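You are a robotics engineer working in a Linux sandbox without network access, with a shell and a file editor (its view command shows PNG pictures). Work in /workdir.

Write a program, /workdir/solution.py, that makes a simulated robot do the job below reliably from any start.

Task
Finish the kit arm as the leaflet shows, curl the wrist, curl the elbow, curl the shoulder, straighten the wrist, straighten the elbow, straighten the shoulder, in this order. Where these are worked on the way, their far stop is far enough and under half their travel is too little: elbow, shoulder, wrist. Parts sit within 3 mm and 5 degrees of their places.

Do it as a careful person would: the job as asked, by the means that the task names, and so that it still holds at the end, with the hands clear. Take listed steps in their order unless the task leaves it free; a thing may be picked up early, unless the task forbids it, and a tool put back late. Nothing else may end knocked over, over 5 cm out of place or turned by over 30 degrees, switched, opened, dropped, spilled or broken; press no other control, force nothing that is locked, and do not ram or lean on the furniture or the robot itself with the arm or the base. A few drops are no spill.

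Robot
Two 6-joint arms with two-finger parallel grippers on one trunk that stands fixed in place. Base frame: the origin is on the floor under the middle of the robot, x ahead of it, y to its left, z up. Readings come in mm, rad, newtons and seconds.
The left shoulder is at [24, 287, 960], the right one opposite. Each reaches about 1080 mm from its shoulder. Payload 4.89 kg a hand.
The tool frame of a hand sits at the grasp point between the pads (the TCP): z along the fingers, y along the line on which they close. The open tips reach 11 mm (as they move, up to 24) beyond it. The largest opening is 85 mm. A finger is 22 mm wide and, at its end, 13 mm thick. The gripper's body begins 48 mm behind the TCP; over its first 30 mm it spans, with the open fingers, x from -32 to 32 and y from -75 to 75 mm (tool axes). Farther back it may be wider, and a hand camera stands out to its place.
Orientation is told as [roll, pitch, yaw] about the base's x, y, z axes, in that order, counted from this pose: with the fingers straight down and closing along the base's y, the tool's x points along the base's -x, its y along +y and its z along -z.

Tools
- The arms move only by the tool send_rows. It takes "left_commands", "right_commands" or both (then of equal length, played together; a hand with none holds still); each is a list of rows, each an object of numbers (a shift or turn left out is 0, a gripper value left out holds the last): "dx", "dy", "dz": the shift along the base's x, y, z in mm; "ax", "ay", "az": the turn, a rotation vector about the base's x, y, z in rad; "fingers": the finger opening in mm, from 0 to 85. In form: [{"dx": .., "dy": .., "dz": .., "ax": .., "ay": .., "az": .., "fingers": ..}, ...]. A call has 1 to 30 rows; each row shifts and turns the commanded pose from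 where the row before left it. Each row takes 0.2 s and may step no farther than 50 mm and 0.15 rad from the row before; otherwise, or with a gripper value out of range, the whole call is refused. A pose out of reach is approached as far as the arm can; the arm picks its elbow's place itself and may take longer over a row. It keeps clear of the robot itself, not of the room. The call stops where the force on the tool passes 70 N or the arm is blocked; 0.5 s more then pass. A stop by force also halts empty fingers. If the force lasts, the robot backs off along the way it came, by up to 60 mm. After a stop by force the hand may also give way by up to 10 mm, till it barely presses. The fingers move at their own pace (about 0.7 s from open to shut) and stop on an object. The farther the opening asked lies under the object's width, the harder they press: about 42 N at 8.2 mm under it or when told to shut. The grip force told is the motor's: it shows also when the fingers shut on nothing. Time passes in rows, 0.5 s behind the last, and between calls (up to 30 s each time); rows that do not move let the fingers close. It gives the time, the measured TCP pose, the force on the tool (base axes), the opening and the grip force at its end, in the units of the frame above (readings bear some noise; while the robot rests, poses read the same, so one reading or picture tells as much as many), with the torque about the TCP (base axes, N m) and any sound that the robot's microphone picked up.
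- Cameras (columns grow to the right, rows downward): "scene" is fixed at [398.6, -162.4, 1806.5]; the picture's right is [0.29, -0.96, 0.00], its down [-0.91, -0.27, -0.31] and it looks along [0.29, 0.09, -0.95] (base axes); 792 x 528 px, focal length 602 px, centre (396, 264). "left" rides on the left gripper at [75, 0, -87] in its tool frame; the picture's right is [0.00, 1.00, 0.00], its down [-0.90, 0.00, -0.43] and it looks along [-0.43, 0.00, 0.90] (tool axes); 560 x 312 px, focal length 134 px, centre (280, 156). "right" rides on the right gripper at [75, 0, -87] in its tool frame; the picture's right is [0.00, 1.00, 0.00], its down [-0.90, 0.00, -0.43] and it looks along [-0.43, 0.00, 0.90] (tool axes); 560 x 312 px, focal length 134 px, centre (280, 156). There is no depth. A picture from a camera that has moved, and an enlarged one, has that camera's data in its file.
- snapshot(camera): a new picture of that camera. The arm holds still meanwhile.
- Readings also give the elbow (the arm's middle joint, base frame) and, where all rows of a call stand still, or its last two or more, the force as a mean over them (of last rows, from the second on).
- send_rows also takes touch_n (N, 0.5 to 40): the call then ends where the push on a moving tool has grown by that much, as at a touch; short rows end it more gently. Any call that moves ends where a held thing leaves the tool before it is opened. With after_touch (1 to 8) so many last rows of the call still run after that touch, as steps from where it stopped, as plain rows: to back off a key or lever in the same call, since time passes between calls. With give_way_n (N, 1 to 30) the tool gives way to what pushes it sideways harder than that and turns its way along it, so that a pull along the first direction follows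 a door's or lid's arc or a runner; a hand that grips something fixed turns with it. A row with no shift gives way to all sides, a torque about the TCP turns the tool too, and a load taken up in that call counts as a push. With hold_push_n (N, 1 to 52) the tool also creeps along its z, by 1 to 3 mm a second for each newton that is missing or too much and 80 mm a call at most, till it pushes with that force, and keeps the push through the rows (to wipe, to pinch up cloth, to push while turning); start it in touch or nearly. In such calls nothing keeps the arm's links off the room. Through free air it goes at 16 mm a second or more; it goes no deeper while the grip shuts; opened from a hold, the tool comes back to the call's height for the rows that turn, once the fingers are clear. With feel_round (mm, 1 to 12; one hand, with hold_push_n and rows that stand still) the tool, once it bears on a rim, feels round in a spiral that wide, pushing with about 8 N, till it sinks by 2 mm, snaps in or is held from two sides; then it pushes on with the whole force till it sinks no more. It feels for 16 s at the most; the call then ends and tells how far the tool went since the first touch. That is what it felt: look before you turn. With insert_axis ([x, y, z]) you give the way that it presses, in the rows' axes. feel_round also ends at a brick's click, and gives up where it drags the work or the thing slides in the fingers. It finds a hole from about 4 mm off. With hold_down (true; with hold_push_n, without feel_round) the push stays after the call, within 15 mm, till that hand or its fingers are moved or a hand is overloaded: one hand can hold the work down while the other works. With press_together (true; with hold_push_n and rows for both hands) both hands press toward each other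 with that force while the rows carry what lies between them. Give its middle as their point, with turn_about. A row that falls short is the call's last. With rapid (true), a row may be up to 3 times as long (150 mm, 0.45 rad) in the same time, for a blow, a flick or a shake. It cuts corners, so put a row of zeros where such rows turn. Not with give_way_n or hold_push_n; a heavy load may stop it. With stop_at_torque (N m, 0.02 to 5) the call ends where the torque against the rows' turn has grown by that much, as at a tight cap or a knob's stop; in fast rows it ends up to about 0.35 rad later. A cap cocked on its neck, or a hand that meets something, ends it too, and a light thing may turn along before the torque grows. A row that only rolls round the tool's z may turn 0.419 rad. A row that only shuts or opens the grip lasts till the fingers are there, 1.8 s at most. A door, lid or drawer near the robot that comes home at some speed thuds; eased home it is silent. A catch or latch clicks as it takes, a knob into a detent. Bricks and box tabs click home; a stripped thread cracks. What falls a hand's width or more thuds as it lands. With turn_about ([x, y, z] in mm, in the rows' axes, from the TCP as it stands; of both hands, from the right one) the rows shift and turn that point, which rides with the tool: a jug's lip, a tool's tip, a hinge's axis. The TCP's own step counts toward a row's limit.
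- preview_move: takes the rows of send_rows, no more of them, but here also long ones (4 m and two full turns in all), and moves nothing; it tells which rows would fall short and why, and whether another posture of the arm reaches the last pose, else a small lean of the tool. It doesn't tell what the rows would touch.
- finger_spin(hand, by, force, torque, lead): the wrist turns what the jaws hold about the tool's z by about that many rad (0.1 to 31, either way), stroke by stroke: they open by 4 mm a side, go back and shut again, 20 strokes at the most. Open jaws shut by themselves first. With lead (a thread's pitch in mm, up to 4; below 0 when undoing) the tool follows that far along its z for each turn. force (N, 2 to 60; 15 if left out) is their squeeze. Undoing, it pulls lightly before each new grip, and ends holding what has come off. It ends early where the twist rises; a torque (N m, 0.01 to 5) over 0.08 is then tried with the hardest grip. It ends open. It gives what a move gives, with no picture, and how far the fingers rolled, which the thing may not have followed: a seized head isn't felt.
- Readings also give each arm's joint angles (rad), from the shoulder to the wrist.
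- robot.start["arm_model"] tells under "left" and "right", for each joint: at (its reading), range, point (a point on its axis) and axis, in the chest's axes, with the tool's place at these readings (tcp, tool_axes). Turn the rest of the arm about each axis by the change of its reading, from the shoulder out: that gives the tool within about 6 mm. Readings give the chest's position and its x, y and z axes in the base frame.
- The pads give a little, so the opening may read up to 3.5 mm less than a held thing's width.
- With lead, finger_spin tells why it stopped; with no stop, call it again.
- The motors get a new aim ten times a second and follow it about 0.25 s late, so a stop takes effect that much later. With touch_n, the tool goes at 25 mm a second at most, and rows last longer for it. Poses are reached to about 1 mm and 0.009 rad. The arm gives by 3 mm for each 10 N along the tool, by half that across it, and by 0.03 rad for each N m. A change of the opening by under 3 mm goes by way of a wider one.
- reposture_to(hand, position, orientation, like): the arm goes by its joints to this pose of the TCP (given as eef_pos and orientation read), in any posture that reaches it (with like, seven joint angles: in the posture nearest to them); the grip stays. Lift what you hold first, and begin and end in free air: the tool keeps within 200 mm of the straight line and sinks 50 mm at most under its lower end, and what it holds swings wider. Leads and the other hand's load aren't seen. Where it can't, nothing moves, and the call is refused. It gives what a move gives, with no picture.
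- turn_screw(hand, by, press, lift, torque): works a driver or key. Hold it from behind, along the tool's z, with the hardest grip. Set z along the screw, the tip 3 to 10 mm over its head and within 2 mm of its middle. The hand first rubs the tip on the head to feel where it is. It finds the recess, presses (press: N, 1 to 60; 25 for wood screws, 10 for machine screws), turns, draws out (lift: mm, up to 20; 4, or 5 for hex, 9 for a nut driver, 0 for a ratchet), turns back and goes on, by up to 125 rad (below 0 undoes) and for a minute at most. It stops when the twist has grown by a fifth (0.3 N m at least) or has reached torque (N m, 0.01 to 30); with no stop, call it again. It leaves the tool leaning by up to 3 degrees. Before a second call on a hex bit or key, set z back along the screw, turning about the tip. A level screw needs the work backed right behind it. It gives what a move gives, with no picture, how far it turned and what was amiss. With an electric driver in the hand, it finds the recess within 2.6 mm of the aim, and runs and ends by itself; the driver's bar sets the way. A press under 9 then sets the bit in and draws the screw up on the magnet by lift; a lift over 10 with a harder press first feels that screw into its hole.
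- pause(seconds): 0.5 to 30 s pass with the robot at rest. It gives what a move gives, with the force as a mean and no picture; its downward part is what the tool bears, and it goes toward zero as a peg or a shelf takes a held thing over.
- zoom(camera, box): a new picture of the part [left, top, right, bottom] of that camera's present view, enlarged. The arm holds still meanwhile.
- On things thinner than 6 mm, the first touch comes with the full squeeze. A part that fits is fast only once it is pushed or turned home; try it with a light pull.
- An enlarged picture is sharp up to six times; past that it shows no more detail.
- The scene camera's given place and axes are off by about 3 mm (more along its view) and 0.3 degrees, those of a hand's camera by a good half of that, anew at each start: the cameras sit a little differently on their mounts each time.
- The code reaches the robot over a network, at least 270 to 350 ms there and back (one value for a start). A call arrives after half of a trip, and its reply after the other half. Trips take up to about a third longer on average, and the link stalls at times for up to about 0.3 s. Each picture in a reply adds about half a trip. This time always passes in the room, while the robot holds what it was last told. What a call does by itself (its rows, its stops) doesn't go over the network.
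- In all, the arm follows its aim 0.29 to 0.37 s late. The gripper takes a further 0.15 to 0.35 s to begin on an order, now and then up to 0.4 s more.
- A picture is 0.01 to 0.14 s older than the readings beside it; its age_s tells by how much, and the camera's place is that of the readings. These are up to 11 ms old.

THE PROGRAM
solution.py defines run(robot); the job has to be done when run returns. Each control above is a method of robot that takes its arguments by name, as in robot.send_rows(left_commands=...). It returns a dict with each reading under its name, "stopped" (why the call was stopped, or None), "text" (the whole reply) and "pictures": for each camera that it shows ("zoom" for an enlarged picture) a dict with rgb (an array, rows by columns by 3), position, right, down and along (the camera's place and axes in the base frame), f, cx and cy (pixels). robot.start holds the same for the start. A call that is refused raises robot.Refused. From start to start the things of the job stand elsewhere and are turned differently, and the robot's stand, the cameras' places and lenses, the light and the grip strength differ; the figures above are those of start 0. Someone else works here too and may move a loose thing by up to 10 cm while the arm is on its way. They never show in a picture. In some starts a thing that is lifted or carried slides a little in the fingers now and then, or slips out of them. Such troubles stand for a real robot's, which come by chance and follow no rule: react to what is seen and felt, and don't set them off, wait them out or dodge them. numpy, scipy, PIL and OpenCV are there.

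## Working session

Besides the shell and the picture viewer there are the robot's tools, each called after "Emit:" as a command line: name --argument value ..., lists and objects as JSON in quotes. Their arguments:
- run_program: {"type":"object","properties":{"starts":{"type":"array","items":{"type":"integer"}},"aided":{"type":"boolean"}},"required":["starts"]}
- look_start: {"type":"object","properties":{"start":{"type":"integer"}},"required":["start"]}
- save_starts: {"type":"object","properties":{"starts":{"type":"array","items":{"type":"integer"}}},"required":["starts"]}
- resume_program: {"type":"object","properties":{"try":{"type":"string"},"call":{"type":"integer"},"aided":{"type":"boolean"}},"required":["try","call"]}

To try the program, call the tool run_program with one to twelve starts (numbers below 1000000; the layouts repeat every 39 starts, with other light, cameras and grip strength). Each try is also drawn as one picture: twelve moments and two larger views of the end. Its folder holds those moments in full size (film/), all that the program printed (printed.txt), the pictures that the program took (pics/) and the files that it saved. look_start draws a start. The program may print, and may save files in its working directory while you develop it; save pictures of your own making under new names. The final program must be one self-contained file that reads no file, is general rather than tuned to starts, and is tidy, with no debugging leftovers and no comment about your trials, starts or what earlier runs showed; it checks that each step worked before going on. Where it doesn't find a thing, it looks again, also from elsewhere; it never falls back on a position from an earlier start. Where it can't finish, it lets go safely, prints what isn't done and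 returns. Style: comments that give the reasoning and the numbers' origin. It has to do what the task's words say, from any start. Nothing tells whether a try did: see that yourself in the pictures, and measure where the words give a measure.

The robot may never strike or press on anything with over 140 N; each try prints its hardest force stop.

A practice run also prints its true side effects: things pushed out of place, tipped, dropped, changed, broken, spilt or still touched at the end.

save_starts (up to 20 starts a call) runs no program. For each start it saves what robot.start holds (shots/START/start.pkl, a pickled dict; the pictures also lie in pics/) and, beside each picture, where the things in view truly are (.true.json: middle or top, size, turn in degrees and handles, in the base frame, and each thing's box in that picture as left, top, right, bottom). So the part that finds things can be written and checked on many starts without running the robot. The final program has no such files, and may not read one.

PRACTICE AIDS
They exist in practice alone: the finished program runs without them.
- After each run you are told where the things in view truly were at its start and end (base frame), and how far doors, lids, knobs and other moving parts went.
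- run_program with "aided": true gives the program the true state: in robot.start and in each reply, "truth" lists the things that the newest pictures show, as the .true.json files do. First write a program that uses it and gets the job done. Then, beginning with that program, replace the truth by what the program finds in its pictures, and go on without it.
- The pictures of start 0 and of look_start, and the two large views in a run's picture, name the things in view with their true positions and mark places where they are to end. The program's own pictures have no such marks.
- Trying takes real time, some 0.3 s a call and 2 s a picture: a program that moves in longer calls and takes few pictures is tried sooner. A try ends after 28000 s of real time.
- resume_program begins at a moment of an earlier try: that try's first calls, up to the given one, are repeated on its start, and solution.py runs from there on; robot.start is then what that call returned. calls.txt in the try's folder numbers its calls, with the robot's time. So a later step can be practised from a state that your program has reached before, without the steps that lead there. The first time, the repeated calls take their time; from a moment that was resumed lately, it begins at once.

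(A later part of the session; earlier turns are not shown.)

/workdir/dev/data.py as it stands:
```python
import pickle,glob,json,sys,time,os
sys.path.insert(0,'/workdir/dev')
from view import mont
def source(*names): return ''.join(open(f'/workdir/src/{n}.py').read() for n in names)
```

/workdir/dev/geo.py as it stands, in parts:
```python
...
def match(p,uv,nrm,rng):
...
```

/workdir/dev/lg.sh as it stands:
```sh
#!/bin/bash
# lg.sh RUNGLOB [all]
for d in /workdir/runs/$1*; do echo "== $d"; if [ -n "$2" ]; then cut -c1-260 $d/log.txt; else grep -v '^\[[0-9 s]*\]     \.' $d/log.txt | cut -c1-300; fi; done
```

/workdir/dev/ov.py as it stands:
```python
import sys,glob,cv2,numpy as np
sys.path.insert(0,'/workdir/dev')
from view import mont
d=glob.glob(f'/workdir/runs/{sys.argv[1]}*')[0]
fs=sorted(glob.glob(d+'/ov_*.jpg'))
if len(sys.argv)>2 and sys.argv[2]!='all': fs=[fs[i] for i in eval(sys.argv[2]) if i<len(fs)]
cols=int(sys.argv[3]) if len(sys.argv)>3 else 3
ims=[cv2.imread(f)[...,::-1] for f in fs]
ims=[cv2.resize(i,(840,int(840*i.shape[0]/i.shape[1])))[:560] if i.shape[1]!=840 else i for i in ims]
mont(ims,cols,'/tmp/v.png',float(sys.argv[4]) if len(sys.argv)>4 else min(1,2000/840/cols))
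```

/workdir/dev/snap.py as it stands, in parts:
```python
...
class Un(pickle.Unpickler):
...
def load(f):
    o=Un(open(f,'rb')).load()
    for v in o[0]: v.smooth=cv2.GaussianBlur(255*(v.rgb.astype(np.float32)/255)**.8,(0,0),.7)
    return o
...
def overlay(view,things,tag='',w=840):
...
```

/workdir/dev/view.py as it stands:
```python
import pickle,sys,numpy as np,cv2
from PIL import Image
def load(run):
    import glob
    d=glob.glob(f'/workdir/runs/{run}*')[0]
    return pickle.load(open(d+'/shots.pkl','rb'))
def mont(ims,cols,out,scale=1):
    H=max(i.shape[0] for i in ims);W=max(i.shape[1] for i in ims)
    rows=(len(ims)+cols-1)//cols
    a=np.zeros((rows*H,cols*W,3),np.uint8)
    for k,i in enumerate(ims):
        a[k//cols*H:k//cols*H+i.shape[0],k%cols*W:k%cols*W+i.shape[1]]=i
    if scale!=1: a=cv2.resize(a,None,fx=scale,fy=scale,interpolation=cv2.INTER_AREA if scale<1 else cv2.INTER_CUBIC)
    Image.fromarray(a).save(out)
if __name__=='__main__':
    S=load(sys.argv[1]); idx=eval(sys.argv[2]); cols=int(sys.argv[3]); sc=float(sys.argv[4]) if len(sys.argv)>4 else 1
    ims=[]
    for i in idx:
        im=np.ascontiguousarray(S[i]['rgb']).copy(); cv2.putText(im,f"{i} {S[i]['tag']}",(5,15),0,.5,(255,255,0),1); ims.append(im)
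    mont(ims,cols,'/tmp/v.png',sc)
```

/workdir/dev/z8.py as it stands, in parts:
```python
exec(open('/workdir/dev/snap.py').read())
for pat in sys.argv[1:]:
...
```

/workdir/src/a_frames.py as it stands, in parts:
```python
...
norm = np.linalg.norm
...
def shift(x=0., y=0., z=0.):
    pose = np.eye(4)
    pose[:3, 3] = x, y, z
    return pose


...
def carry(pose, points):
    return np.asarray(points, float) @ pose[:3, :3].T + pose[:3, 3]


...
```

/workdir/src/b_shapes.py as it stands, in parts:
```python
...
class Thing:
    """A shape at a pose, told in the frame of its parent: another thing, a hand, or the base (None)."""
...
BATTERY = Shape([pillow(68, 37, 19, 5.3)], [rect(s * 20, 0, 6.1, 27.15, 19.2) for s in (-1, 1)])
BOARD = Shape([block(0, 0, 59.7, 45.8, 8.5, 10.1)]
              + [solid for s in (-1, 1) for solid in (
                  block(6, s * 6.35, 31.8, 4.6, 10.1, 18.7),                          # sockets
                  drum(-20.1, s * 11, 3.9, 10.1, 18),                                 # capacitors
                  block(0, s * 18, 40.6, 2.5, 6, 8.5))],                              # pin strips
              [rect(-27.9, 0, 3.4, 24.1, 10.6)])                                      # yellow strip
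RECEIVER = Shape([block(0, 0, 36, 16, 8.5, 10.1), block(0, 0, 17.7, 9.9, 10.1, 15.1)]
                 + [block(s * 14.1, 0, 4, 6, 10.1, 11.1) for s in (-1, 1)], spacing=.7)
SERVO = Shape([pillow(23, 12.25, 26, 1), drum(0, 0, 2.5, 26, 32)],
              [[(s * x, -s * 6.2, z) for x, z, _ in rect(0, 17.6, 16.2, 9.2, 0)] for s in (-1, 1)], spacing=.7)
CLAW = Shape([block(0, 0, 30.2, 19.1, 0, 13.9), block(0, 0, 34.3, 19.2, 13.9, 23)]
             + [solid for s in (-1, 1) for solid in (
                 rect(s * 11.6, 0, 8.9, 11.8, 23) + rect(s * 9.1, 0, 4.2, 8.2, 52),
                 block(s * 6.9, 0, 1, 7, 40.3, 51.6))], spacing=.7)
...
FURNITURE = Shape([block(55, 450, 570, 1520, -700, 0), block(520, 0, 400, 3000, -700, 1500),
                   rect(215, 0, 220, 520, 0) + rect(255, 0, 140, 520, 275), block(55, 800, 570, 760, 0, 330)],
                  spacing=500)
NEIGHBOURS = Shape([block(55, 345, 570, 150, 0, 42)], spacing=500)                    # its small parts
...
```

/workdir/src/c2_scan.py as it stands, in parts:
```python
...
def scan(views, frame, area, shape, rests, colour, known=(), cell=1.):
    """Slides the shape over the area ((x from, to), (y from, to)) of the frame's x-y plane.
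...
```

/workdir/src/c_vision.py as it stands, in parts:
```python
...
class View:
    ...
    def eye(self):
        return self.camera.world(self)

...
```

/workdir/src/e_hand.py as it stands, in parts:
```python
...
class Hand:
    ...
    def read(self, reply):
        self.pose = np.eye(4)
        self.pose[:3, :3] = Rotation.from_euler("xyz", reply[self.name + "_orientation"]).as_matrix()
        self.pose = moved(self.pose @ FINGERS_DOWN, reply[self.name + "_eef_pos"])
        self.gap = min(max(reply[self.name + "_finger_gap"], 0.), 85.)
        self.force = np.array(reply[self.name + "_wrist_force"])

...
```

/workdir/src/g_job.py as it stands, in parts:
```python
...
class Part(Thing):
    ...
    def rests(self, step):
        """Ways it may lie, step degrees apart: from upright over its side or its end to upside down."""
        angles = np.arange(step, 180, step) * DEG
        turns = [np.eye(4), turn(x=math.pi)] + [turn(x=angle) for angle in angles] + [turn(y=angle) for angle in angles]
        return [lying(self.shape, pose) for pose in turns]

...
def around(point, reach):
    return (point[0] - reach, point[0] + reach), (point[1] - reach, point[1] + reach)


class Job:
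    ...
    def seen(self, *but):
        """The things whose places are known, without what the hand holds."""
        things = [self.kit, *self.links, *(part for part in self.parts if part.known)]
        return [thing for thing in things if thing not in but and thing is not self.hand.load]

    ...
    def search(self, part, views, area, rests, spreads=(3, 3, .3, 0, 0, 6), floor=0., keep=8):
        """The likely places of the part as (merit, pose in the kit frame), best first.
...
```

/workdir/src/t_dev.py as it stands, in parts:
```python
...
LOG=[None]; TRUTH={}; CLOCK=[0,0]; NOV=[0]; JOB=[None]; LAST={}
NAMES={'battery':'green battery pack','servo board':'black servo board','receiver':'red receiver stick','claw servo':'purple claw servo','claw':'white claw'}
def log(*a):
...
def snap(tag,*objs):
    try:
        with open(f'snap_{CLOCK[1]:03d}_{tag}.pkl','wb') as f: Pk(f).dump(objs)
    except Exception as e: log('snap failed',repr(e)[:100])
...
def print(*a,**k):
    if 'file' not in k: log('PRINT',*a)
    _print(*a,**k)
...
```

```bash
cd /workdir && dev/lg.sh 019_start55 | grep -v 'search\|free_hand' | cut -c1-220 | tail -75
```

```text
[265 566s]   bend plan shoulder left w26 to 30 z=[ 0.94  0.   -0.34]
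[276 591s] swing shoulder ->  angles 30.0/30.0 78.9/80.0 50.5/50.0  cpu 0
[279 593s] measure_arm ->  angles 29.9/30.0 78.8/80.0 51.3/50.0 share 0.53 ov66-67 cpu 3
[279 593s]   bend plan wrist left w22 to 0 z=[-0.   -0.94  0.34]
[289 620s] swing wrist ->  angles 29.9/30.0 78.8/74.8 0.0/0.0  cpu 1
[292 624s] measure_arm ->  angles 30.0/30.0 73.8/74.8 1.0/0.0 share 0.45 ov68-69 cpu 3
[292 624s]   bend plan elbow right w33 to 0 z=[-0.   -0.64 -0.77]
[302 651s] survey ->  kit 818.6 -41.2 741.5 | -0.0 0.0 -45.0 true [819.0, -41.0, 827.0] cam [ 74.    0.8 -88.5] share 0.76 ov70-75 cpu 6
[309 674s] swing elbow ->  angles 30.0/28.2 0.0/3.1 1.0/0.6  cpu 7
[312 677s] measure_arm ->  angles 27.9/28.2 3.3/3.1 0.8/0.6 share 0.60 ov76-77 cpu 3
[312 677s]   bend plan elbow right w19 to 0 z=[ 0.87  0.   -0.5 ]
[321 698s] swing elbow ->  angles 27.9/26.9 0.0/0.0 0.8/0.8  cpu 0
[324 700s] measure_arm ->  angles 26.8/26.9 0.1/0.0 1.1/0.8 share 0.60 ov78-79 cpu 3
[324 700s]   bend plan shoulder right w26 to 0 z=[ 0.77  0.   -0.64]
[333 723s] swing shoulder ->  angles 0.0/0.0 0.1/0.1 1.1/1.0  cpu 1
[336 725s] measure_arm ->  angles -0.0/0.0 0.2/0.1 0.8/1.0 share 0.79 ov80-81 cpu 2
[338 731s] check_seat battery right ->  True at 0.6 -0.0 -0.3 | 0.1 -0.2 0.0 err [-0.8 -0.9  0.2] yaw -0.0 tilt 0/0 ev 0.84 share 0.89 ov82-82 cpu 1
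[339 731s] check_seat servo board right ->  True at 0.0 0.0 0.0 | 0.0 0.0 0.0 err [-1.3 -0.6 -0.1] yaw 0.0 tilt 0/0 ev 0.57 share 0.63 ov83-83 cpu 1
[340 731s] check_seat receiver right ->  False at 0.0 0.0 0.0 | 0.0 0.0 0.0 err [-0.5 -0.8 -1.3] yaw -0.0 tilt 0/0 ev 0.57 share 0.25 ov84-84 cpu 0
[343 736s] measure_arm ->  angles -0.0/0.0 0.2/0.1 0.8/1.0 share 0.80 ov85-86 cpu 2
[344 736s] check_seat claw right ->  True at 0.0 0.0 0.0 | 0.0 0.0 0.0 err [ 1.1 -1.9 -0.5] yaw 0.2 tilt 1/1 ev 0.57 share 0.61 ov87-87 cpu 0
[344 736s] check_parts ->  False  cpu 4
[348 744s] inspect receiver ->  True err [ 1.3 -0.6 -1.4] yaw 0.4 tilt 2/0 col 0.66 share 0.79 ov88-89 cpu 9
[348 744s] locate receiver ->  err [ 1.3 -0.6 -1.4] yaw 0.4 tilt 2/0 share 0.79 ov88-89 cpu 9
[350 756s] check_seat battery right ->  True at 0.5 -0.4 -0.2 | 0.1 0.0 0.1 err [-0.3 -0.4  0.3] yaw -0.0 tilt 0/0 ev 0.84 share 0.88 ov90-90 cpu 1
[351 756s] check_seat servo board right ->  True at 0.0 0.0 0.0 | 0.0 0.0 0.0 err [-0.6 -0.1 -0.1] yaw -0.1 tilt 0/0 ev 0.61 share 0.66 ov91-91 cpu 1
[352 756s] check_seat receiver right ->  False at 0.0 0.0 0.0 | 0.0 0.0 0.0 err [ 0.  -0.3 -1.3] yaw -0.1 tilt 0/0 ev 0.61 share 0.25 ov92-92 cpu 1
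[355 761s] measure_arm ->  angles -0.0/0.0 0.2/0.1 0.8/1.0 share 0.76 ov93-94 cpu 3
[356 761s] check_seat claw right ->  True at 0.0 0.0 0.0 | 0.0 0.0 0.0 err [-0.3 -0.2 -0.5] yaw 0.1 tilt 1/1 ev 0.59 share 0.62 ov95-95 cpu 0
[356 761s] check_parts ->  False  cpu 5
[360 769s] inspect receiver ->  True err [-2.9  0.3  4.6] yaw -2.5 tilt 11/0 col 0.56 share 0.66 ov96-97 cpu 9
[360 769s] locate receiver ->  err [-2.9  0.3  4.6] yaw -2.5 tilt 11/0 share 0.66 ov96-97 cpu 9
[360 769s] plan receiver ->  left w16/28 t[11, 0] h5.0/0  cpu 0
[363 789s] confirm receiver ->  False err [-2.7  0.2  4.2] yaw -2.4 tilt 11/0 share 0.18 ov98-98 cpu 1
[363 789s] PRINT the receiver is no longer where it was
[367 797s] inspect receiver ->  True err [ 0.5 -0.1  1.7] yaw -0.1 tilt 0/0 col 0.36 share 0.73 ov99-100 cpu 9
[367 797s] locate receiver ->  err [ 0.5 -0.1  1.7] yaw -0.1 tilt 0/0 share 0.73 ov99-100 cpu 9
[369 813s] check_seat receiver left ->  True at 0.0 0.0 0.0 | 0.0 0.0 0.0 err [-0.7  0.3 -1.7] yaw 0.1 tilt 0/0 ev 0.52 share 0.63 ov101-101 cpu 0
[377 826s] check_seat receiver left ->  True at 0.0 0.0 0.0 | 0.0 0.0 0.0 err [-0.5  0.4 -1.7] yaw 0.1 tilt 0/0 ev 0.53 share 0.65 ov102-102 cpu 0
[377 826s] push_home receiver ->  catches 4  cpu 1
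[379 834s] check_seat battery left ->  True at 0.5 -1.0 0.8 | -0.1 0.1 -0.1 err [ 0.3 -0.7  0.9] yaw 0.1 tilt 0/0 ev 0.80 share 0.83 ov103-103 cpu 0
[380 834s] check_seat servo board left ->  True at 0.0 0.0 0.0 | 0.0 0.0 0.0 err [ 0.5 -1.  -0.5] yaw 0.2 tilt 0/0 ev 0.57 share 0.62 ov104-104 cpu 0
[381 834s] check_seat receiver left ->  True at 0.0 0.0 0.0 | 0.0 0.0 0.0 err [ 1.2 -1.3 -1.7] yaw 0.1 tilt 0/0 ev 0.56 share 0.62 ov105-105 cpu 0
[384 840s] measure_arm ->  angles 0.0/0.0 0.3/0.1 0.6/1.0 share 0.75 ov106-107 cpu 2
[385 840s] check_seat claw left ->  True at 0.0 0.0 0.0 | 0.0 0.0 0.0 err [ 2.9 -2.5 -1. ] yaw 0.4 tilt 1/1 ev 0.56 share 0.58 ov108-108 cpu 0
[385 840s] check_parts ->  True  cpu 5
[385 840s]   bend plan wrist left w30 to 50 z=[0.98 0.   0.17]
[394 864s] swing wrist ->  angles 0.1/0.0 0.2/0.0 50.0/50.0  cpu 0
[397 867s] measure_arm ->  angles -0.2/0.0 0.7/0.0 48.7/50.0 share 0.69 ov109-110 cpu 2
[397 867s]   bend plan elbow left w19 to 80 z=[ 0.94  0.   -0.34]
[406 892s] swing elbow ->  angles -0.2/0.0 80.0/79.3 48.7/50.0  cpu 1
[409 895s] measure_arm ->  angles 0.2/0.0 78.2/79.3 50.5/50.0 share 0.51 ov111-112 cpu 3
[409 895s]   bend plan shoulder left w26 to 30 z=[ 0.94  0.   -0.34]
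[416 916s] swing shoulder ->  angles 30.0/30.0 78.2/79.6 50.5/50.0  cpu 0
[419 918s] measure_arm ->  angles 29.9/30.0 78.5/79.6 51.1/50.0 share 0.57 ov113-114 cpu 3
[419 918s]   bend plan wrist left w22 to 0 z=[-0.   -0.94  0.34]
[427 942s] swing wrist ->  angles 29.9/29.7 78.5/78.8 0.0/0.0  cpu 1
[430 946s] measure_arm ->  angles 29.6/29.7 77.8/78.8 1.1/0.0 share 0.44 ov115-116 cpu 3
[430 946s]   bend plan elbow right w33 to 0 z=[-0.   -0.64 -0.77]
[442 980s] swing elbow ->  angles 29.6/28.9 0.0/2.5 1.1/0.7  cpu 1
[445 984s] measure_arm ->  angles 28.5/28.9 2.7/2.5 0.8/0.7 share 0.62 ov117-118 cpu 3
[445 984s]   bend plan elbow right w19 to 0 z=[ 0.87  0.   -0.5 ]
[455 1006s] swing elbow ->  angles 28.5/27.9 0.0/0.0 0.8/0.9  cpu 0
[458 1008s] measure_arm ->  angles 27.6/27.9 0.2/0.0 0.9/0.9 share 0.60 ov119-120 cpu 3
[458 1008s]   bend plan shoulder right w26 to 0 z=[ 0.77  0.   -0.64]
[469 1032s] swing shoulder ->  angles 0.0/-0.0 0.2/0.1 0.9/1.0  cpu 0
[472 1034s] measure_arm ->  angles -0.0/-0.0 0.2/0.1 0.8/1.0 share 0.80 ov121-122 cpu 2
[474 1039s] check_seat battery right ->  True at 0.6 -0.2 -0.1 | 0.1 -0.1 0.0 err [-0.7 -0.6  0.4] yaw -0.1 tilt 0/0 ev 0.79 share 0.89 ov123-123 cpu 0
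[475 1039s] check_seat servo board right ->  True at 0.0 0.0 0.0 | 0.0 0.0 0.0 err [-1.2 -0.4 -0.1] yaw -0.0 tilt 0/0 ev 0.58 share 0.64 ov124-124 cpu 1
[476 1039s] check_seat receiver right ->  False at 0.0 0.0 0.0 | 0.0 0.0 0.0 err [-0.4 -0.6 -1.3] yaw -0.0 tilt 0/0 ev 0.58 share 0.23 ov125-125 cpu 0
[479 1044s] measure_arm ->  angles -0.1/-0.0 0.3/0.1 0.7/1.0 share 0.77 ov126-127 cpu 2
[480 1044s] check_seat claw right ->  True at 0.0 0.0 0.0 | 0.0 0.0 0.0 err [ 0.7 -1.3 -0.5] yaw 0.3 tilt 1/1 ev 0.56 share 0.59 ov128-128 cpu 0
[480 1044s] check_parts ->  False  cpu 4
[481 1052s] PRINT not done: fit the receiver
[481 1052s] real 1740 cpu 238
```

```bash
cd /workdir && python dev/ov.py 019_start55 "[83,84,105,125]" 2
```

```text
(no output)
```

View /tmp/v.png

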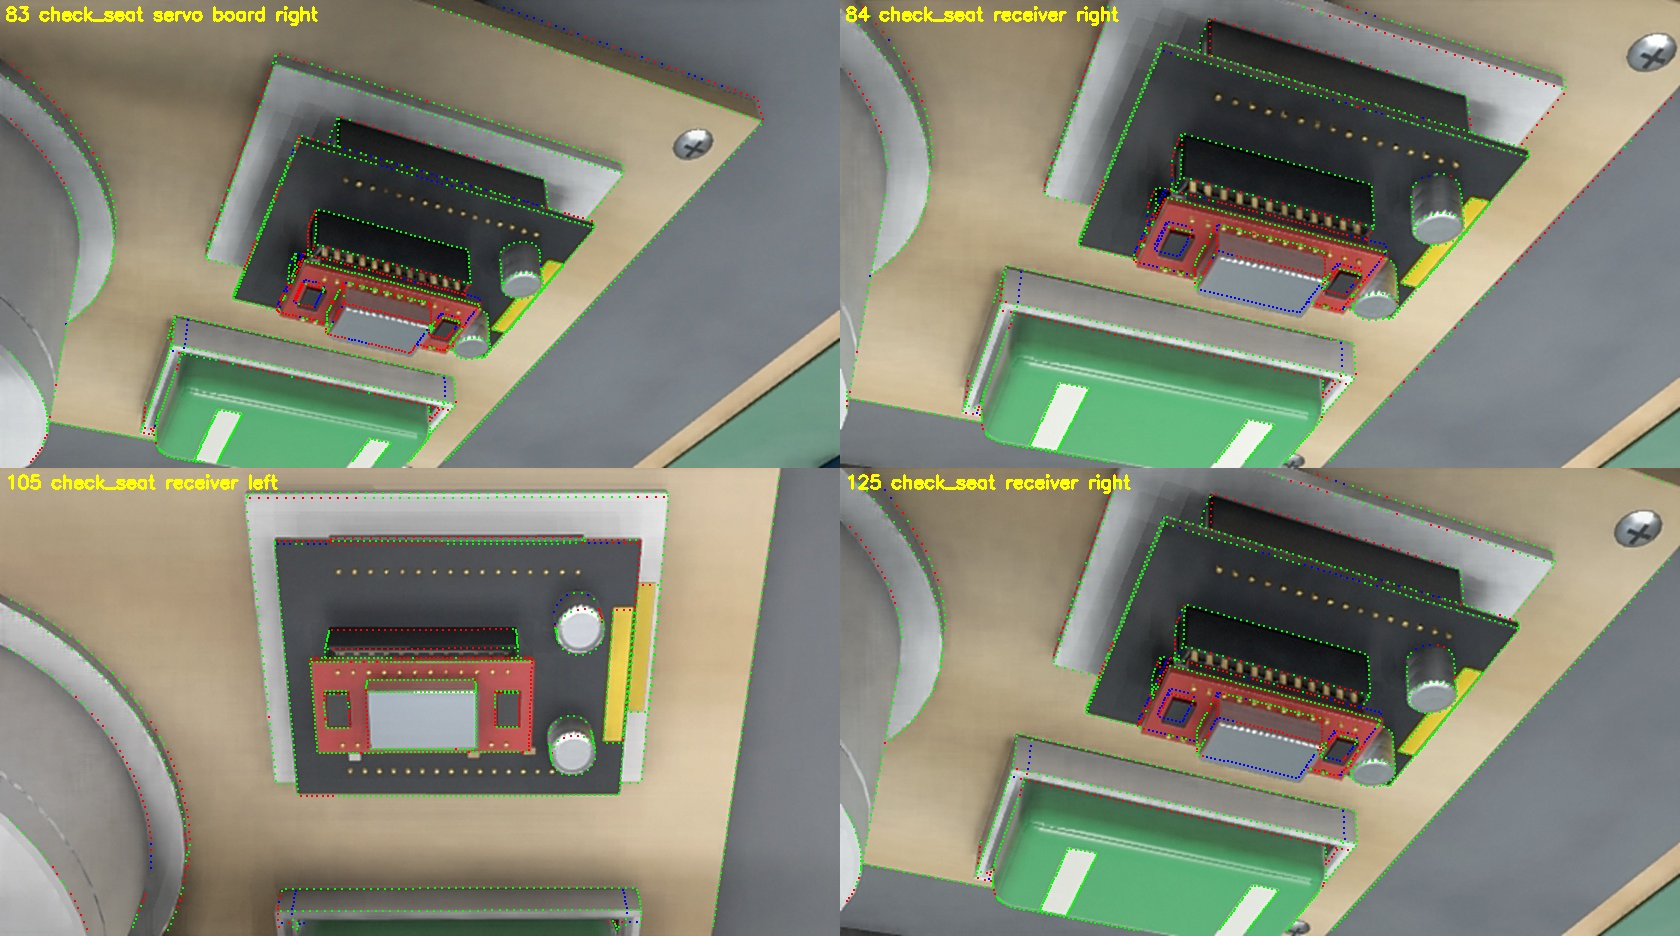

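```bash
cd /workdir && grep -h 'check_seat' runs/01[789]*/log.txt | awk '{print}' | python3 -c "
import sys,re,collections
d=collections.defaultdict(list)
for l in sys.stdin:
    m=re.search(r'check_seat (.*) (left|right) ->\s+(True|False).*err \[(.*?)\].*ev (\S+) share (\S+)',l)
    if m: d[m[1],m[3]].append((float(m[4].split()[2]),float(m[5]),float(m[6])))
import numpy as np
for k,v in sorted(d.items()):
    v=np.array(v); print(k,len(v),'dz',np.percentile(v[:,0],[0,10,50,90,100]).round(1),'ev',np.percentile(v[:,1],[0,10,50,100]).round(2),'share',np.percentile(v[:,2],[0,10,50,100]).round(2))
"
python3 - <<'E'
import re,collections
c=collections.defaultdict(collections.Counter)
for l in open('/tmp/mc1.txt'):
    m=re.match(r'(\d+) (.*) (up|down|side|end) \[(.*?)\] (\S+) (\S+) => (.*)',l)
    if not m: continue
    r=m[7]; k='NONE' if 'NONE' in r else ('regrip '+re.search(r'goalz (\S+)',r)[1]) if 'REGRIP' in r else 'direct'
    c[m[2],m[3]][k]+=1
for k,v in sorted(c.items()): print(k,dict(v))
E
grep NONE /tmp/mc1.txt | sort -k2,4 | cut -c1-70 | awk 'NR%2==0' | column -c 200
```

```text
('battery', 'True') 49 dz [-0.6 -0.1  0.3  0.9  2.1] ev [0.29 0.61 0.74 0.87] share [0.34 0.72 0.82 0.9 ]
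('claw', 'True') 45 dz [-1.  -0.9 -0.6 -0.2 -0.1] ev [0.29 0.38 0.54 0.7 ] share [0.32 0.49 0.6  0.71]
('claw servo', 'True') 14 dz [-0.8 -0.5 -0.2 -0.1  0.3] ev [0.41 0.46 0.61 0.71] share [0.61 0.66 0.73 0.76]
('receiver', 'False') 4 dz [-1.3 -1.3 -1.3 -0.6 -0.3] ev [0.42 0.46 0.57 0.61] share [0.17 0.19 0.24 0.25]
('receiver', 'True') 54 dz [-2.  -1.7 -1.   0.   0.2] ev [0.22 0.42 0.64 0.84] share [0.31 0.48 0.71 0.89]
('servo board', 'True') 47 dz [-0.5 -0.4 -0.1  0.2  0.4] ev [0.49 0.58 0.64 0.78] share [0.51 0.64 0.7  0.82]
('battery', 'down') {'NONE': 35}
('battery', 'up') {'direct': 41, 'regrip 1.0': 1}
('claw', 'end') {'NONE': 3, 'regrip 1.0': 16, 'regrip 0.0': 4}
('claw', 'side') {'regrip 1.0': 22, 'NONE': 6, 'regrip 0.0': 9, 'direct': 1}
('claw', 'up') {'direct': 20, 'NONE': 2}
('claw servo', 'end') {'regrip 0.0': 10, 'regrip 1.0': 13, 'NONE': 3}
('claw servo', 'side') {'regrip 1.0': 23, 'regrip 0.0': 9, 'NONE': 13}
('claw servo', 'up') {'direct': 16, 'NONE': 1}
('receiver', 'down') {'NONE': 2, 'regrip -1.0': 16}
('receiver', 'side') {'regrip 0.0': 31, 'NONE': 7}
('receiver', 'up') {'direct': 25, 'regrip 1.0': 2}
('servo board', 'down') {'regrip -1.0': 11, 'regrip 0.2': 8, 'regrip 0.4': 13, 'NONE': 2}
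('servo board', 'up') {'direct': 33, 'regrip 1.0': 2}bash: column: command not found
```

```bash
cd /workdir && for d in runs/01[5-9]*; do grep -H 'TEST DROP\|PRINT\|inspect .* True' $d/log.txt | grep -v 'PRINT done' | sed 's#runs/##; s#/log.txt:# #; s/ share.*//; s/ col .*//' | cut -c1-150; done | grep -v '019_start4[04]\|019_start5[235]' | head -90; echo; grep -h -o '^.*\(inspect\|confirm\).*tilt [0-9]*/[0-9]*' runs/01[5-9]*/log.txt | sed -E 's/.*(inspect|confirm) (.*) ->.*tilt [0-9]*\/([0-9]*)/\2 \3/' | sort | uniq -c | awk '{printf "%s; ", $0}' | tr -s ' '
```

```text
015_start2 [28 112s] PRINT the battery looks different each time
015_start2 [189 394s] PRINT the claw servo does not go in
015_start2 [253 512s] PRINT the claw servo does not go in
015_start2 [326 636s] PRINT the claw servo does not go in
015_start2 [406 770s] PRINT the claw servo does not go in
015_start2 [409 783s] PRINT the left hand was stopped: stopped in row 7 (left hand): the held thing left the tool; the commanded pose is now the measu
015_start2 [456 904s] PRINT the claw looks different each time
015_start2 [491 972s] PRINT the claw does not sit in its place
015_start2 [494 979s] PRINT the claw is no longer where it was
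015_start2 [574 1254s] PRINT the claw is not to be seen
015_start2 [654 1522s] PRINT the claw is not to be seen
015_start2 [664 1567s] PRINT there is no way to grip the claw
015_start2 [665 1582s] PRINT there is no way to grip the claw
015_start2 [666 1592s] PRINT there is no way to grip the claw
015_start2 [667 1605s] PRINT there is no way to grip the claw
015_start2 [668 1616s] PRINT stopped: the claw could not be fitted
015_start2 [668 1616s] PRINT not done: fit the claw, curl the wrist, curl the elbow, curl the shoulder, straighten the wrist, straighten the elbow, st
016_start10 [55 146s] PRINT the battery does not go in
016_start10 [98 231s] PRINT the battery does not go in
016_start10 [158 363s] PRINT the fingers did not close on the receiver
016_start10 [168 382s] inspect receiver ->  True err [-0.  -0.4  5. ] yaw 0.4 tilt 179/0
016_start10 [168 382s] PRINT there is no way to grip the receiver
016_start10 [168 382s] PRINT there is no way to grip the receiver
016_start10 [168 382s] PRINT there is no way to grip the receiver
016_start10 [168 382s] PRINT there is no way to grip the receiver
016_start10 [168 382s] PRINT there is no way to grip the receiver
016_start10 [168 382s] PRINT there is no way to grip the receiver
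016_start10 [168 382s] PRINT there is no way to grip the receiver
016_start10 [168 382s] PRINT there is no way to grip the receiver
016_start10 [168 382s] PRINT stopped: the receiver could not be fitted
016_start10 [168 382s] PRINT not done: fit the receiver, fit the claw servo, fit the claw, check the finished arm, curl the wrist, curl the elbow, cur
016_start2 [49 144s] PRINT the servo board has turned too far in the fingers
017_start0 [152 308s] PRINT the servo board does not go in
017_start0 [239 457s] PRINT the servo board does not go in
017_start0 [260 504s] PRINT the servo board has turned too far in the fingers
017_start0 [280 554s] PRINT the servo board has turned too far in the fingers
017_start0 [362 709s] PRINT the servo board does not go in
017_start0 [427 830s] PRINT the servo board does not hang in the fingers as it should
017_start0 [431 841s] PRINT the servo board does not hang in the fingers as it should
017_start0 [497 993s] PRINT the servo board is not to be seen
017_start0 [555 1118s] PRINT the servo board is not to be seen
017_start0 [555 1118s] PRINT stopped: the servo board could not be fitted
017_start0 [555 1118s] PRINT not done: fit the servo board, fit the receiver, fit the claw servo, fit the claw, check the finished arm, curl the wrist
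017_start10 [71 157s] PRINT the left hand was stopped: stopped in row 9 (left hand): the held thing left the tool; the commanded pose is now the measu
017_start10 [86 181s] inspect receiver ->  True err [ 1.3 -0.2 -2.2] yaw 0.5 tilt 2/0
017_start10 [137 308s] PRINT the right hand was stopped: stopped in row 1 (right hand): the held thing left the tool; the commanded pose is now the me
017_start10 [153 336s] inspect claw servo ->  True err [-118.8  276.   740.3] yaw -78.7 tilt 89/90
017_start10 [153 336s] PRINT there is no way to grip the claw servo
017_start10 [198 459s] inspect claw servo ->  True err [-52.9 483.1 749.4] yaw -79.2 tilt 2/90
017_start10 [269 586s] PRINT the claw servo does not go in
017_start10 [322 689s] PRINT the claw servo does not go in
017_start10 [385 805s] PRINT the claw servo does not go in
017_start10 [453 928s] PRINT the claw servo does not go in
017_start10 [518 1046s] PRINT the claw servo does not go in
017_start10 [590 1173s] PRINT the claw servo does not go in
017_start10 [593 1183s] PRINT the right hand was stopped: stopped in row 1 (right hand): the held thing left the tool; the commanded pose is now the m
017_start10 [610 1206s] inspect claw servo ->  True err [-207.2   20.   742.4] yaw 35.4 tilt 89/90
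017_start10 [610 1206s] PRINT there is no way to grip the claw servo
017_start10 [610 1206s] PRINT stopped: the claw servo could not be fitted
017_start10 [610 1206s] PRINT not done: fit the claw servo, fit the claw, check the finished arm, curl the wrist, curl the elbow, curl the shoulder, s
017_start11 [153 339s] PRINT the claw is no longer where it was
017_start11 [182 459s] inspect claw ->  True err [-1.9  0.8 -1.1] yaw -0.0 tilt 1/0
017_start12 [29 74s] PRINT the left hand was stopped: stopped in row 11 (left hand): the held thing left the tool; the commanded pose is now the measu
017_start12 [40 98s] inspect battery ->  True err [-0.7 -0.4  0.4] yaw 0.3 tilt 24/23
017_start12 [90 222s] PRINT the left hand was stopped: stopped in row 30 (left hand): the held thing left the tool; the commanded pose is now the meas
017_start12 [103 248s] inspect servo board ->  True err [-0.6 -0.2  1.8] yaw 0.0 tilt 178/180
017_start12 [103 248s] PRINT there is no way to grip the servo board
017_start12 [113 284s] inspect servo board ->  True err [-0.7 -0.2  2.1] yaw 0.0 tilt 178/180
017_start12 [113 284s] PRINT there is no way to grip the servo board
017_start12 [122 321s] inspect servo board ->  True err [-0.9 -0.3  2.3] yaw 0.1 tilt 178/180
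017_start12 [122 321s] PRINT there is no way to grip the servo board
017_start12 [131 358s] inspect servo board ->  True err [-0.7 -0.2  1.6] yaw 0.0 tilt 179/180
017_start12 [131 358s] PRINT there is no way to grip the servo board
017_start12 [141 396s] inspect servo board ->  True err [-0.8 -0.1  1.2] yaw 0.0 tilt 179/180
017_start12 [141 396s] PRINT there is no way to grip the servo board
017_start12 [150 434s] inspect servo board ->  True err [-0.8 -0.2  1.9] yaw -0.0 tilt 178/180
017_start12 [150 434s] PRINT there is no way to grip the servo board
017_start12 [159 471s] inspect servo board ->  True err [-0.9 -0.1  1.8] yaw 0.1 tilt 178/180
017_start12 [159 471s] PRINT there is no way to grip the servo board
017_start12 [168 506s] inspect servo board ->  True err [-0.9 -0.2  1.2] yaw 0.1 tilt 179/180
017_start12 [170 532s] PRINT there is no way to grip the servo board
017_start12 [171 538s] PRINT stopped: the servo board could not be fitted
017_start12 [171 538s] PRINT not done: fit the servo board, fit the receiver, fit the claw servo, fit the claw, check the finished arm, curl the wrist
017_start15 [40 91s] inspect battery ->  True err [ 0.9 -0.4  0.3] yaw 0.5 tilt 0/0
017_start15 [76 209s] inspect servo board ->  True err [ 0.6 -0.1 -0.3] yaw 0.1 tilt 1/0
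017_start15 [121 318s] inspect receiver ->  True err [ 0.4  0.4 -1.4] yaw -0.2 tilt 1/0
017_start15 [147 373s] inspect claw servo ->  True err [ 0.1  0.3 -2.1] yaw 0.7 tilt 0/0
017_start15 [168 436s] inspect claw ->  True err [ 0.7 -0.3 -0.1] yaw 0.3 tilt 0/0
017_start15 [183 482s] PRINT the left hand was stopped: stopped in row 1 (left hand): the held thing left the tool; the commanded pose is now the meas
017_start15 [190 495s] inspect battery ->  True err [ 5.9 -0.   0.1] yaw -0.2 tilt 10/0

 56 battery 0; 2 battery 168; 11 battery 180; 2 battery 23; 5 battery 7; 55 claw 0; 1 claw 3; 5 claw 89; 64 claw 90; 29 claw servo 0; 26 claw servo 90; 116 receiver 0; 3 receiver 180; 1 receiver 4; 118 servo board 0; 3 servo board 10; 2 servo board 14; 10 servo board 17; 9 servo board 180; 3 servo board 21; 
```

```bash
cd /workdir && for d in runs/018* runs/019_start4[1578] runs/019_start50; do grep -H 'TEST DROP\|PRINT\|inspect .* True' $d/log.txt | grep -v 'PRINT done' | sed 's#runs/0##; s#/log.txt:# #; s/ share.*//; s/ col .*//; s/; the commanded.*//; s/the .* hand was stopped: //; s/_start/_/' | cut -c1-130; done
```

```text
18_10 [52 111s] PRINT stopped in row 16 (left hand): the held thing left the tool
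18_10 [83 173s] inspect servo board ->  True err [ 0.4 -0.1  0.6] yaw -0.4 tilt 21/21
18_10 [115 249s] PRINT stopped in row 10 (left hand): the held thing left the tool
18_10 [138 280s] inspect receiver ->  True err [-0.  -0.1  1.3] yaw 0.1 tilt 1/0
18_12 [33 76s] PRINT stopped in row 1 (left hand): the held thing left the tool
18_12 [40 90s] inspect battery ->  True err [ 1.8 11.7  7.3] yaw 0.5 tilt 138/0
18_12 [40 90s] PRINT there is no way to grip the battery
18_12 [44 108s] inspect battery ->  True err [0.7 1.1 2.4] yaw 2.3 tilt 8/0
18_12 [63 156s] PRINT stopped in row 15 (left hand): the held thing left the tool
18_12 [92 216s] inspect servo board ->  True err [0.4 0.9 0.4] yaw 0.4 tilt 0/0
19_41 [49 113s] PRINT the servo board did not come up
19_41 [74 152s] inspect servo board ->  True err [ 0.4 -0.   1.6] yaw 0.5 tilt 1/0
19_41 [109 232s] PRINT stopped in row 19 (left hand): the held thing left the tool
19_41 [131 260s] inspect receiver ->  True err [-0.1  0.9  0.6] yaw -0.0 tilt 2/0
19_41 [133 271s] PRINT the receiver is no longer where it was
19_41 [153 298s] inspect receiver ->  True err [-0.1  0.8  1.9] yaw 0.8 tilt 1/0
19_41 [204 402s] TEST DROP claw 5 16 [ 546.    8. 1000.]
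19_41 [206 408s] PRINT test drop
19_41 [316 836s] PRINT the claw is not to be seen
19_41 [356 986s] inspect claw ->  True err [0.6 0.9 0.3] yaw 0.5 tilt 1/0
19_41 [393 1084s] PRINT stopped in row 10 (left hand): the force on the tool changed by as much as was asked
19_45 [28 74s] TEST DROP battery 2 25 [685.  35. 832.]
19_45 [30 79s] PRINT test drop
19_45 [53 115s] inspect battery ->  True err [-0.3 -0.4  1.4] yaw -0.1 tilt 2/0
19_45 [80 181s] TEST DROP servo board 8 24 [819.  48. 827.]
19_45 [82 186s] PRINT test drop
19_45 [104 224s] inspect servo board ->  True err [ 0.3  0.5 -0. ] yaw -0.2 tilt 15/14
19_45 [134 301s] TEST DROP receiver 17 23 [727. -24. 840.]
19_45 [136 309s] PRINT test drop
19_45 [159 342s] inspect receiver ->  True err [-0.6  0.4 -1.3] yaw -0.0 tilt 155/180
19_45 [159 342s] PRINT there is no way to grip the receiver
19_45 [179 382s] inspect receiver ->  True err [-0.2  0.  -0.3] yaw 0.8 tilt 179/180
19_45 [229 506s] inspect receiver ->  True err [-0.1  0.2 -0.7] yaw 0.1 tilt 0/0
19_45 [237 533s] PRINT stopped in row 8 (left hand): the held thing left the tool
19_45 [276 618s] inspect receiver ->  True err [ 0.6  0.3 -1.4] yaw 0.4 tilt 0/0
19_45 [285 647s] PRINT the receiver did not come up
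19_45 [322 729s] inspect receiver ->  True err [ 0.5 -0.3 -2. ] yaw 0.5 tilt 1/0
19_45 [400 894s] TEST DROP claw 4 17 [ 638. -202.  922.]
19_45 [402 899s] PRINT test drop
19_45 [444 1020s] inspect claw ->  True err [-0.2 -0.1  0.5] yaw 0.6 tilt 90/89
19_45 [493 1183s] inspect claw ->  True err [ 0.4 -0.2  0.5] yaw 0.2 tilt 89/90
19_47 [73 177s] TEST DROP receiver 14 22 [555. 137. 841.]
19_47 [75 184s] PRINT test drop
19_47 [114 268s] inspect receiver ->  True err [ 0.5 -0.3 -0.2] yaw 0.4 tilt 1/0
19_47 [164 376s] TEST DROP claw 5 15 [520.  31. 991.]
19_47 [166 382s] PRINT test drop
19_47 [209 530s] inspect claw ->  True err [0.  0.1 0.1] yaw -0.0 tilt 1/0
19_48 [28 66s] TEST DROP battery 8 13 [539.  89. 842.]
19_48 [30 71s] PRINT test drop
19_48 [53 106s] inspect battery ->  True err [ 0.2  0.5 -0.8] yaw 0.6 tilt 167/168
19_48 [115 265s] inspect battery ->  True err [ 0.4  0.2 -0.5] yaw -0.2 tilt 0/0
19_48 [149 344s] PRINT stopped in row 15 (left hand): the held thing left the tool
19_48 [171 380s] inspect servo board ->  True err [ 0.2  0.4 -0.2] yaw -0.1 tilt 0/0
19_48 [197 439s] PRINT the servo board does not hang in the fingers as it should
19_48 [200 446s] PRINT stopped in row 5 (left hand): the held thing left the tool
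19_48 [222 482s] inspect servo board ->  True err [-0.1  0.4  0.7] yaw -0.1 tilt 1/0
19_48 [232 517s] TEST DROP servo board 4 5 [523. 104. 827.]
19_48 [234 522s] PRINT test drop
19_48 [328 803s] PRINT the servo board is not to be seen
19_48 [348 849s] inspect servo board ->  True err [ 0.3  0.6 -0.6] yaw -0.4 tilt 17/17
19_48 [376 941s] PRINT the servo board did not come up
19_48 [452 1141s] PRINT the servo board is not to be seen
19_48 [532 1366s] PRINT the servo board is not to be seen
19_48 [612 1569s] PRINT the servo board is not to be seen
19_48 [666 1726s] inspect servo board ->  True err [-0.6  0.5  0.9] yaw 0.4 tilt 0/0
19_50 [23 58s] PRINT the battery is no longer where it was
19_50 [60 149s] inspect battery ->  True err [0.1 0.2 1.1] yaw 0.1 tilt 1/0
19_50 [69 180s] TEST DROP battery 17 52 [723.   1. 856.]
19_50 [71 190s] PRINT test drop
19_50 [111 296s] inspect battery ->  True err [-0.3  0.5 -0.3] yaw -0.4 tilt 7/7
19_50 [140 358s] TEST DROP servo board 18 19 [717.  48. 829.]
19_50 [142 366s] PRINT test drop
19_50 [164 404s] inspect servo board ->  True err [-0.8  0.2  0.5] yaw 0.5 tilt 0/0
19_50 [247 593s] TEST DROP claw servo 12 58 [626. -46. 848.]
19_50 [249 600s] PRINT test drop
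19_50 [291 689s] inspect claw servo ->  True err [-0.2  0.1  1.4] yaw 0.1 tilt 89/90
19_50 [324 766s] PRINT the claw is no longer where it was
19_50 [347 803s] inspect claw ->  True err [ 0.4 -0.4  1. ] yaw -0.2 tilt 0/0
```

```bash
cd /workdir && ls runs/01[789]*/snap_*_inspect.pkl | wc -l; cat > dev/ins0.py <<'E'
exec(open('/workdir/dev/snap.py').read())
NAMES={'battery':'green battery pack','servo board':'black servo board','receiver':'red receiver stick','claw servo':'purple claw servo','claw':'white claw'}
rows=[]
for f in sorted(glob.glob('/workdir/runs/01[789]_*/snap_*_inspect.pkl')):
    try: o=load(f)
    except Exception as e: print(f,repr(e)); continue
    views,things,kit,hand,before,parts,links,args,truth=o[:9]
    p=args[0]; t=truth.get(NAMES[p.name]); spot=carry(kit.pose,args[1])
    d=norm(np.array(t['centre'])-spot) if t else 999
    rows.append((f,p.name,len(views),round(d),t and t.get('tilt'),p.known,[v.camera.name[0] for v in views]))
pickle.dump(rows,open('/tmp/ins_rows.pkl','wb'))
import collections
print(collections.Counter((r[1],r[3]<35,r[5]) for r in rows))
print(collections.Counter((r[2],''.join(r[6])) for r in rows))
for r in rows:
    if (r[3]<35)!=r[5]: print(r[0][14:-12],*r[1:6])
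print(t)
E
python dev/ins0.py
```

```text
295
Counter({('claw', False, np.False_): 73, ('servo board', False, np.False_): 50, ('receiver', False, np.False_): 37, ('receiver', True, np.True_): 22, ('servo board', True, np.True_): 21, ('servo board', True, np.False_): 18, ('battery', False, np.False_): 16, ('battery', True, np.True_): 12, ('claw servo', False, np.False_): 10, ('claw', True, np.True_): 9, ('claw', True, np.False_): 8, ('claw servo', True, np.True_): 8, ('battery', False, np.True_): 5, ('claw servo', False, np.True_): 3, ('claw', False, np.True_): 1, ('receiver', True, np.False_): 1, ('receiver', False, np.True_): 1})
Counter({(2, 'll'): 195, (2, 'rr'): 97, (1, 'l'): 3})
017_start0/snap_445 servo board 2 3 0 False
017_start0/snap_507 servo board 2 3 0 False
017_start10/snap_153 claw servo 2 803 90 True
017_start10/snap_198 claw servo 2 893 90 True
017_start10/snap_610 claw servo 2 773 90 True
017_start15/snap_1015 claw 2 5 90 False
017_start15/snap_1086 claw 2 33 90 False
017_start15/snap_555 claw 2 1 90 False
017_start15/snap_667 claw 2 5 90 False
017_start15/snap_688 claw 2 236 90 True
017_start15/snap_749 claw 2 5 90 False
017_start15/snap_839 claw 2 5 90 False
017_start15/snap_927 claw 2 5 90 False
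019_start40/snap_166 receiver 2 6 0 False
019_start40/snap_257 receiver 2 331 0 True
019_start41/snap_249 claw 2 4 0 False
019_start44/snap_075 servo board 2 5 0 False
019_start44/snap_079 servo board 2 23 0 False
019_start44/snap_163 servo board 2 5 0 False
019_start44/snap_251 servo board 2 5 0 False
019_start44/snap_255 servo board 2 23 0 False
019_start44/snap_343 servo board 2 5 0 False
019_start48/snap_256 servo board 2 11 17 False
019_start48/snap_396 servo board 2 2 0 False
019_start48/snap_452 servo board 2 28 0 False
019_start48/snap_472 servo board 2 2 0 False
019_start48/snap_528 servo board 2 25 0 False
019_start48/snap_532 servo board 2 22 0 False
019_start48/snap_552 servo board 2 2 0 False
019_start48/snap_612 servo board 2 27 0 False
019_start48/snap_632 servo board 2 2 0 False
019_start48/snap_649 servo board 2 22 0 False
019_start52/snap_050 battery 2 36 180 True
019_start52/snap_092 battery 2 35 180 True
019_start52/snap_112 battery 2 35 180 True
019_start52/snap_131 battery 2 35 180 True
019_start52/snap_147 battery 2 35 180 True
{'name': 'red receiver stick', 'centre': [864.0, 54.0, 775.0], 'size': [36.0, 16.0, 15.0], 'yaw': -135.0, 'tilt': 0, 'foot_top_z': [767.0, 782.0]}
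```

```bash
cd /workdir && cat > dev/ins1.py <<'E'
exec(open('/workdir/dev/snap.py').read())
def show(names,cols=4,w=420,over=True):
    ims=[]
    for n in names:
        f=glob.glob(f'/workdir/runs/{n}_inspect.pkl')[0]; o=load(f)
        for v in o[0][-2:]: ims.append(overlay(v,o[1] if over else [],n[4:],w))
    while len(ims)%cols: ims.append(ims[0]*0)
    cv2.imwrite('/tmp/v.png',np.vstack([np.hstack(ims[i:i+cols]) for i in range(0,len(ims),cols)])[...,::-1])
if __name__=='__main__': show(sys.argv[1].split(','),over=len(sys.argv)<3)
E
python dev/ins1.py 017_start15/snap_555,017_start15/snap_688,019_start40/snap_166,019_start41/snap_249,019_start44/snap_075,019_start48/snap_256,019_start48/snap_396,019_start52/snap_050
```

```text
(no output)
```

View /tmp/v.png

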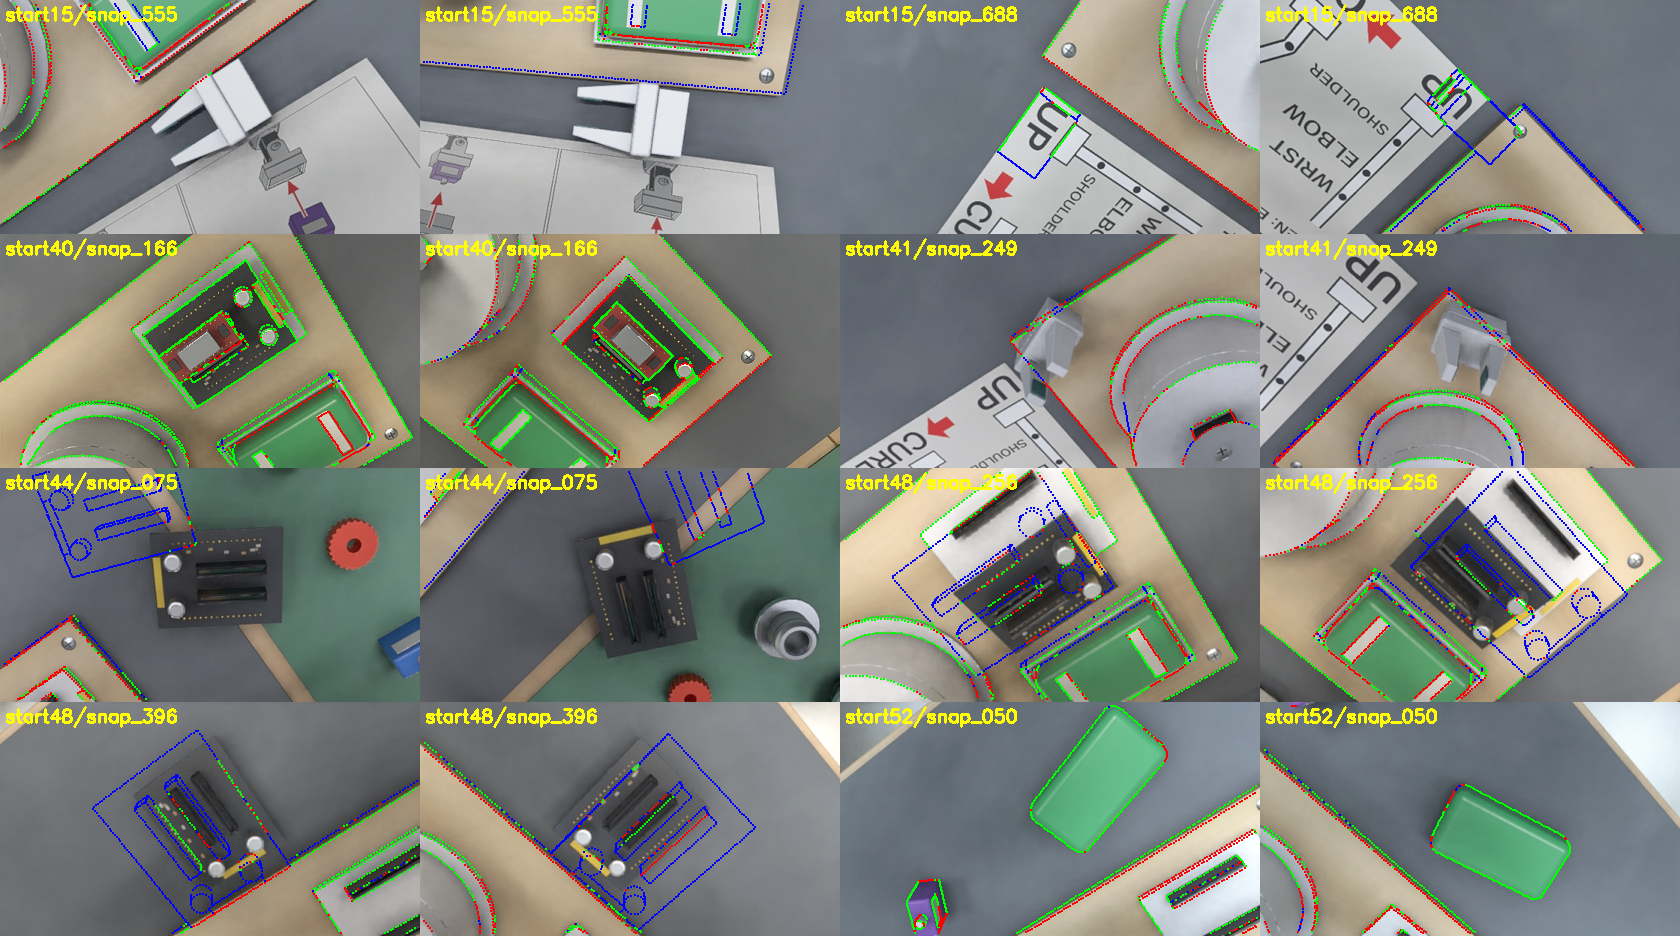

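```bash
cd /workdir && cat > dev/ins2.py <<'E'
# stage 1: cache the scan guesses of both views
exec(open('/workdir/dev/snap.py').read())
class J(Job):
    def __init__(s): pass
def job(o):
    views,things,kit,hand,before,parts,links,args,truth=o[:9]
    j=J(); j.kit,j.parts,j.links,j.hand=kit,parts,links,hand
    j.room=[Thing(FURNITURE,np.eye(4),kit),Thing(NEIGHBOURS,np.eye(4),kit)]
    for p,sh in zip(parts,(BATTERY,BOARD,RECEIVER,SERVO,CLAW)): p.shape=sh
    return j
NAMES={'battery':'green battery pack','servo board':'black servo board','receiver':'red receiver stick','claw servo':'purple claw servo','claw':'white claw'}
def cases():
    rows=pickle.load(open('/tmp/ins_rows.pkl','rb')); out=[]; seen={}
    for r in rows:
        if r[2]!=2: continue
        o=Un(open(r[0],'rb')).load(); key=(r[0].split('/')[3],r[1],tuple((np.array(o[7][1])/15).round()))
        seen[key]=seen.get(key,0)+1
        if seen[key]<=(2 if r[3]<40 else 1): out.append(r)
    return out
if __name__=='__main__':
    k=int(sys.argv[1]); rows=cases(); print(len(rows),sum(r[3]<40 for r in rows),flush=True)
    os.makedirs('/tmp/ins',exist_ok=True)
    for r in rows[k::2]:
        o=load(r[0]); j=job(o); part,place=o[7][:2]; floor=o[7][2] if len(o[7])>2 else 0.; part.known=False
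        g=[]; t=time.time()
        for vi,view in enumerate(o[0]):
            for ri,rest in enumerate(part.rests(30)):
                for n,(score,pose) in enumerate(scan([view],j.kit.pose@shift(z=floor),around(place,20),part.shape,[rest],part.colour,j.seen(part))[:3]):
                    g.append((vi,ri,n,score,pose))
        pickle.dump((r,g),open('/tmp/ins/'+r[0][14:-12].replace('/','_')+'.pkl','wb'))
    print('t',time.time()-t)
E
export OMP_NUM_THREADS=1 OPENBLAS_NUM_THREADS=1; (timeout 570 python dev/ins2.py 0 & timeout 570 python dev/ins2.py 1; wait); ls /tmp/ins | wc -l
```

```text
200 76
200 76
t 1.139122486114502
t 1.147331714630127
200
```

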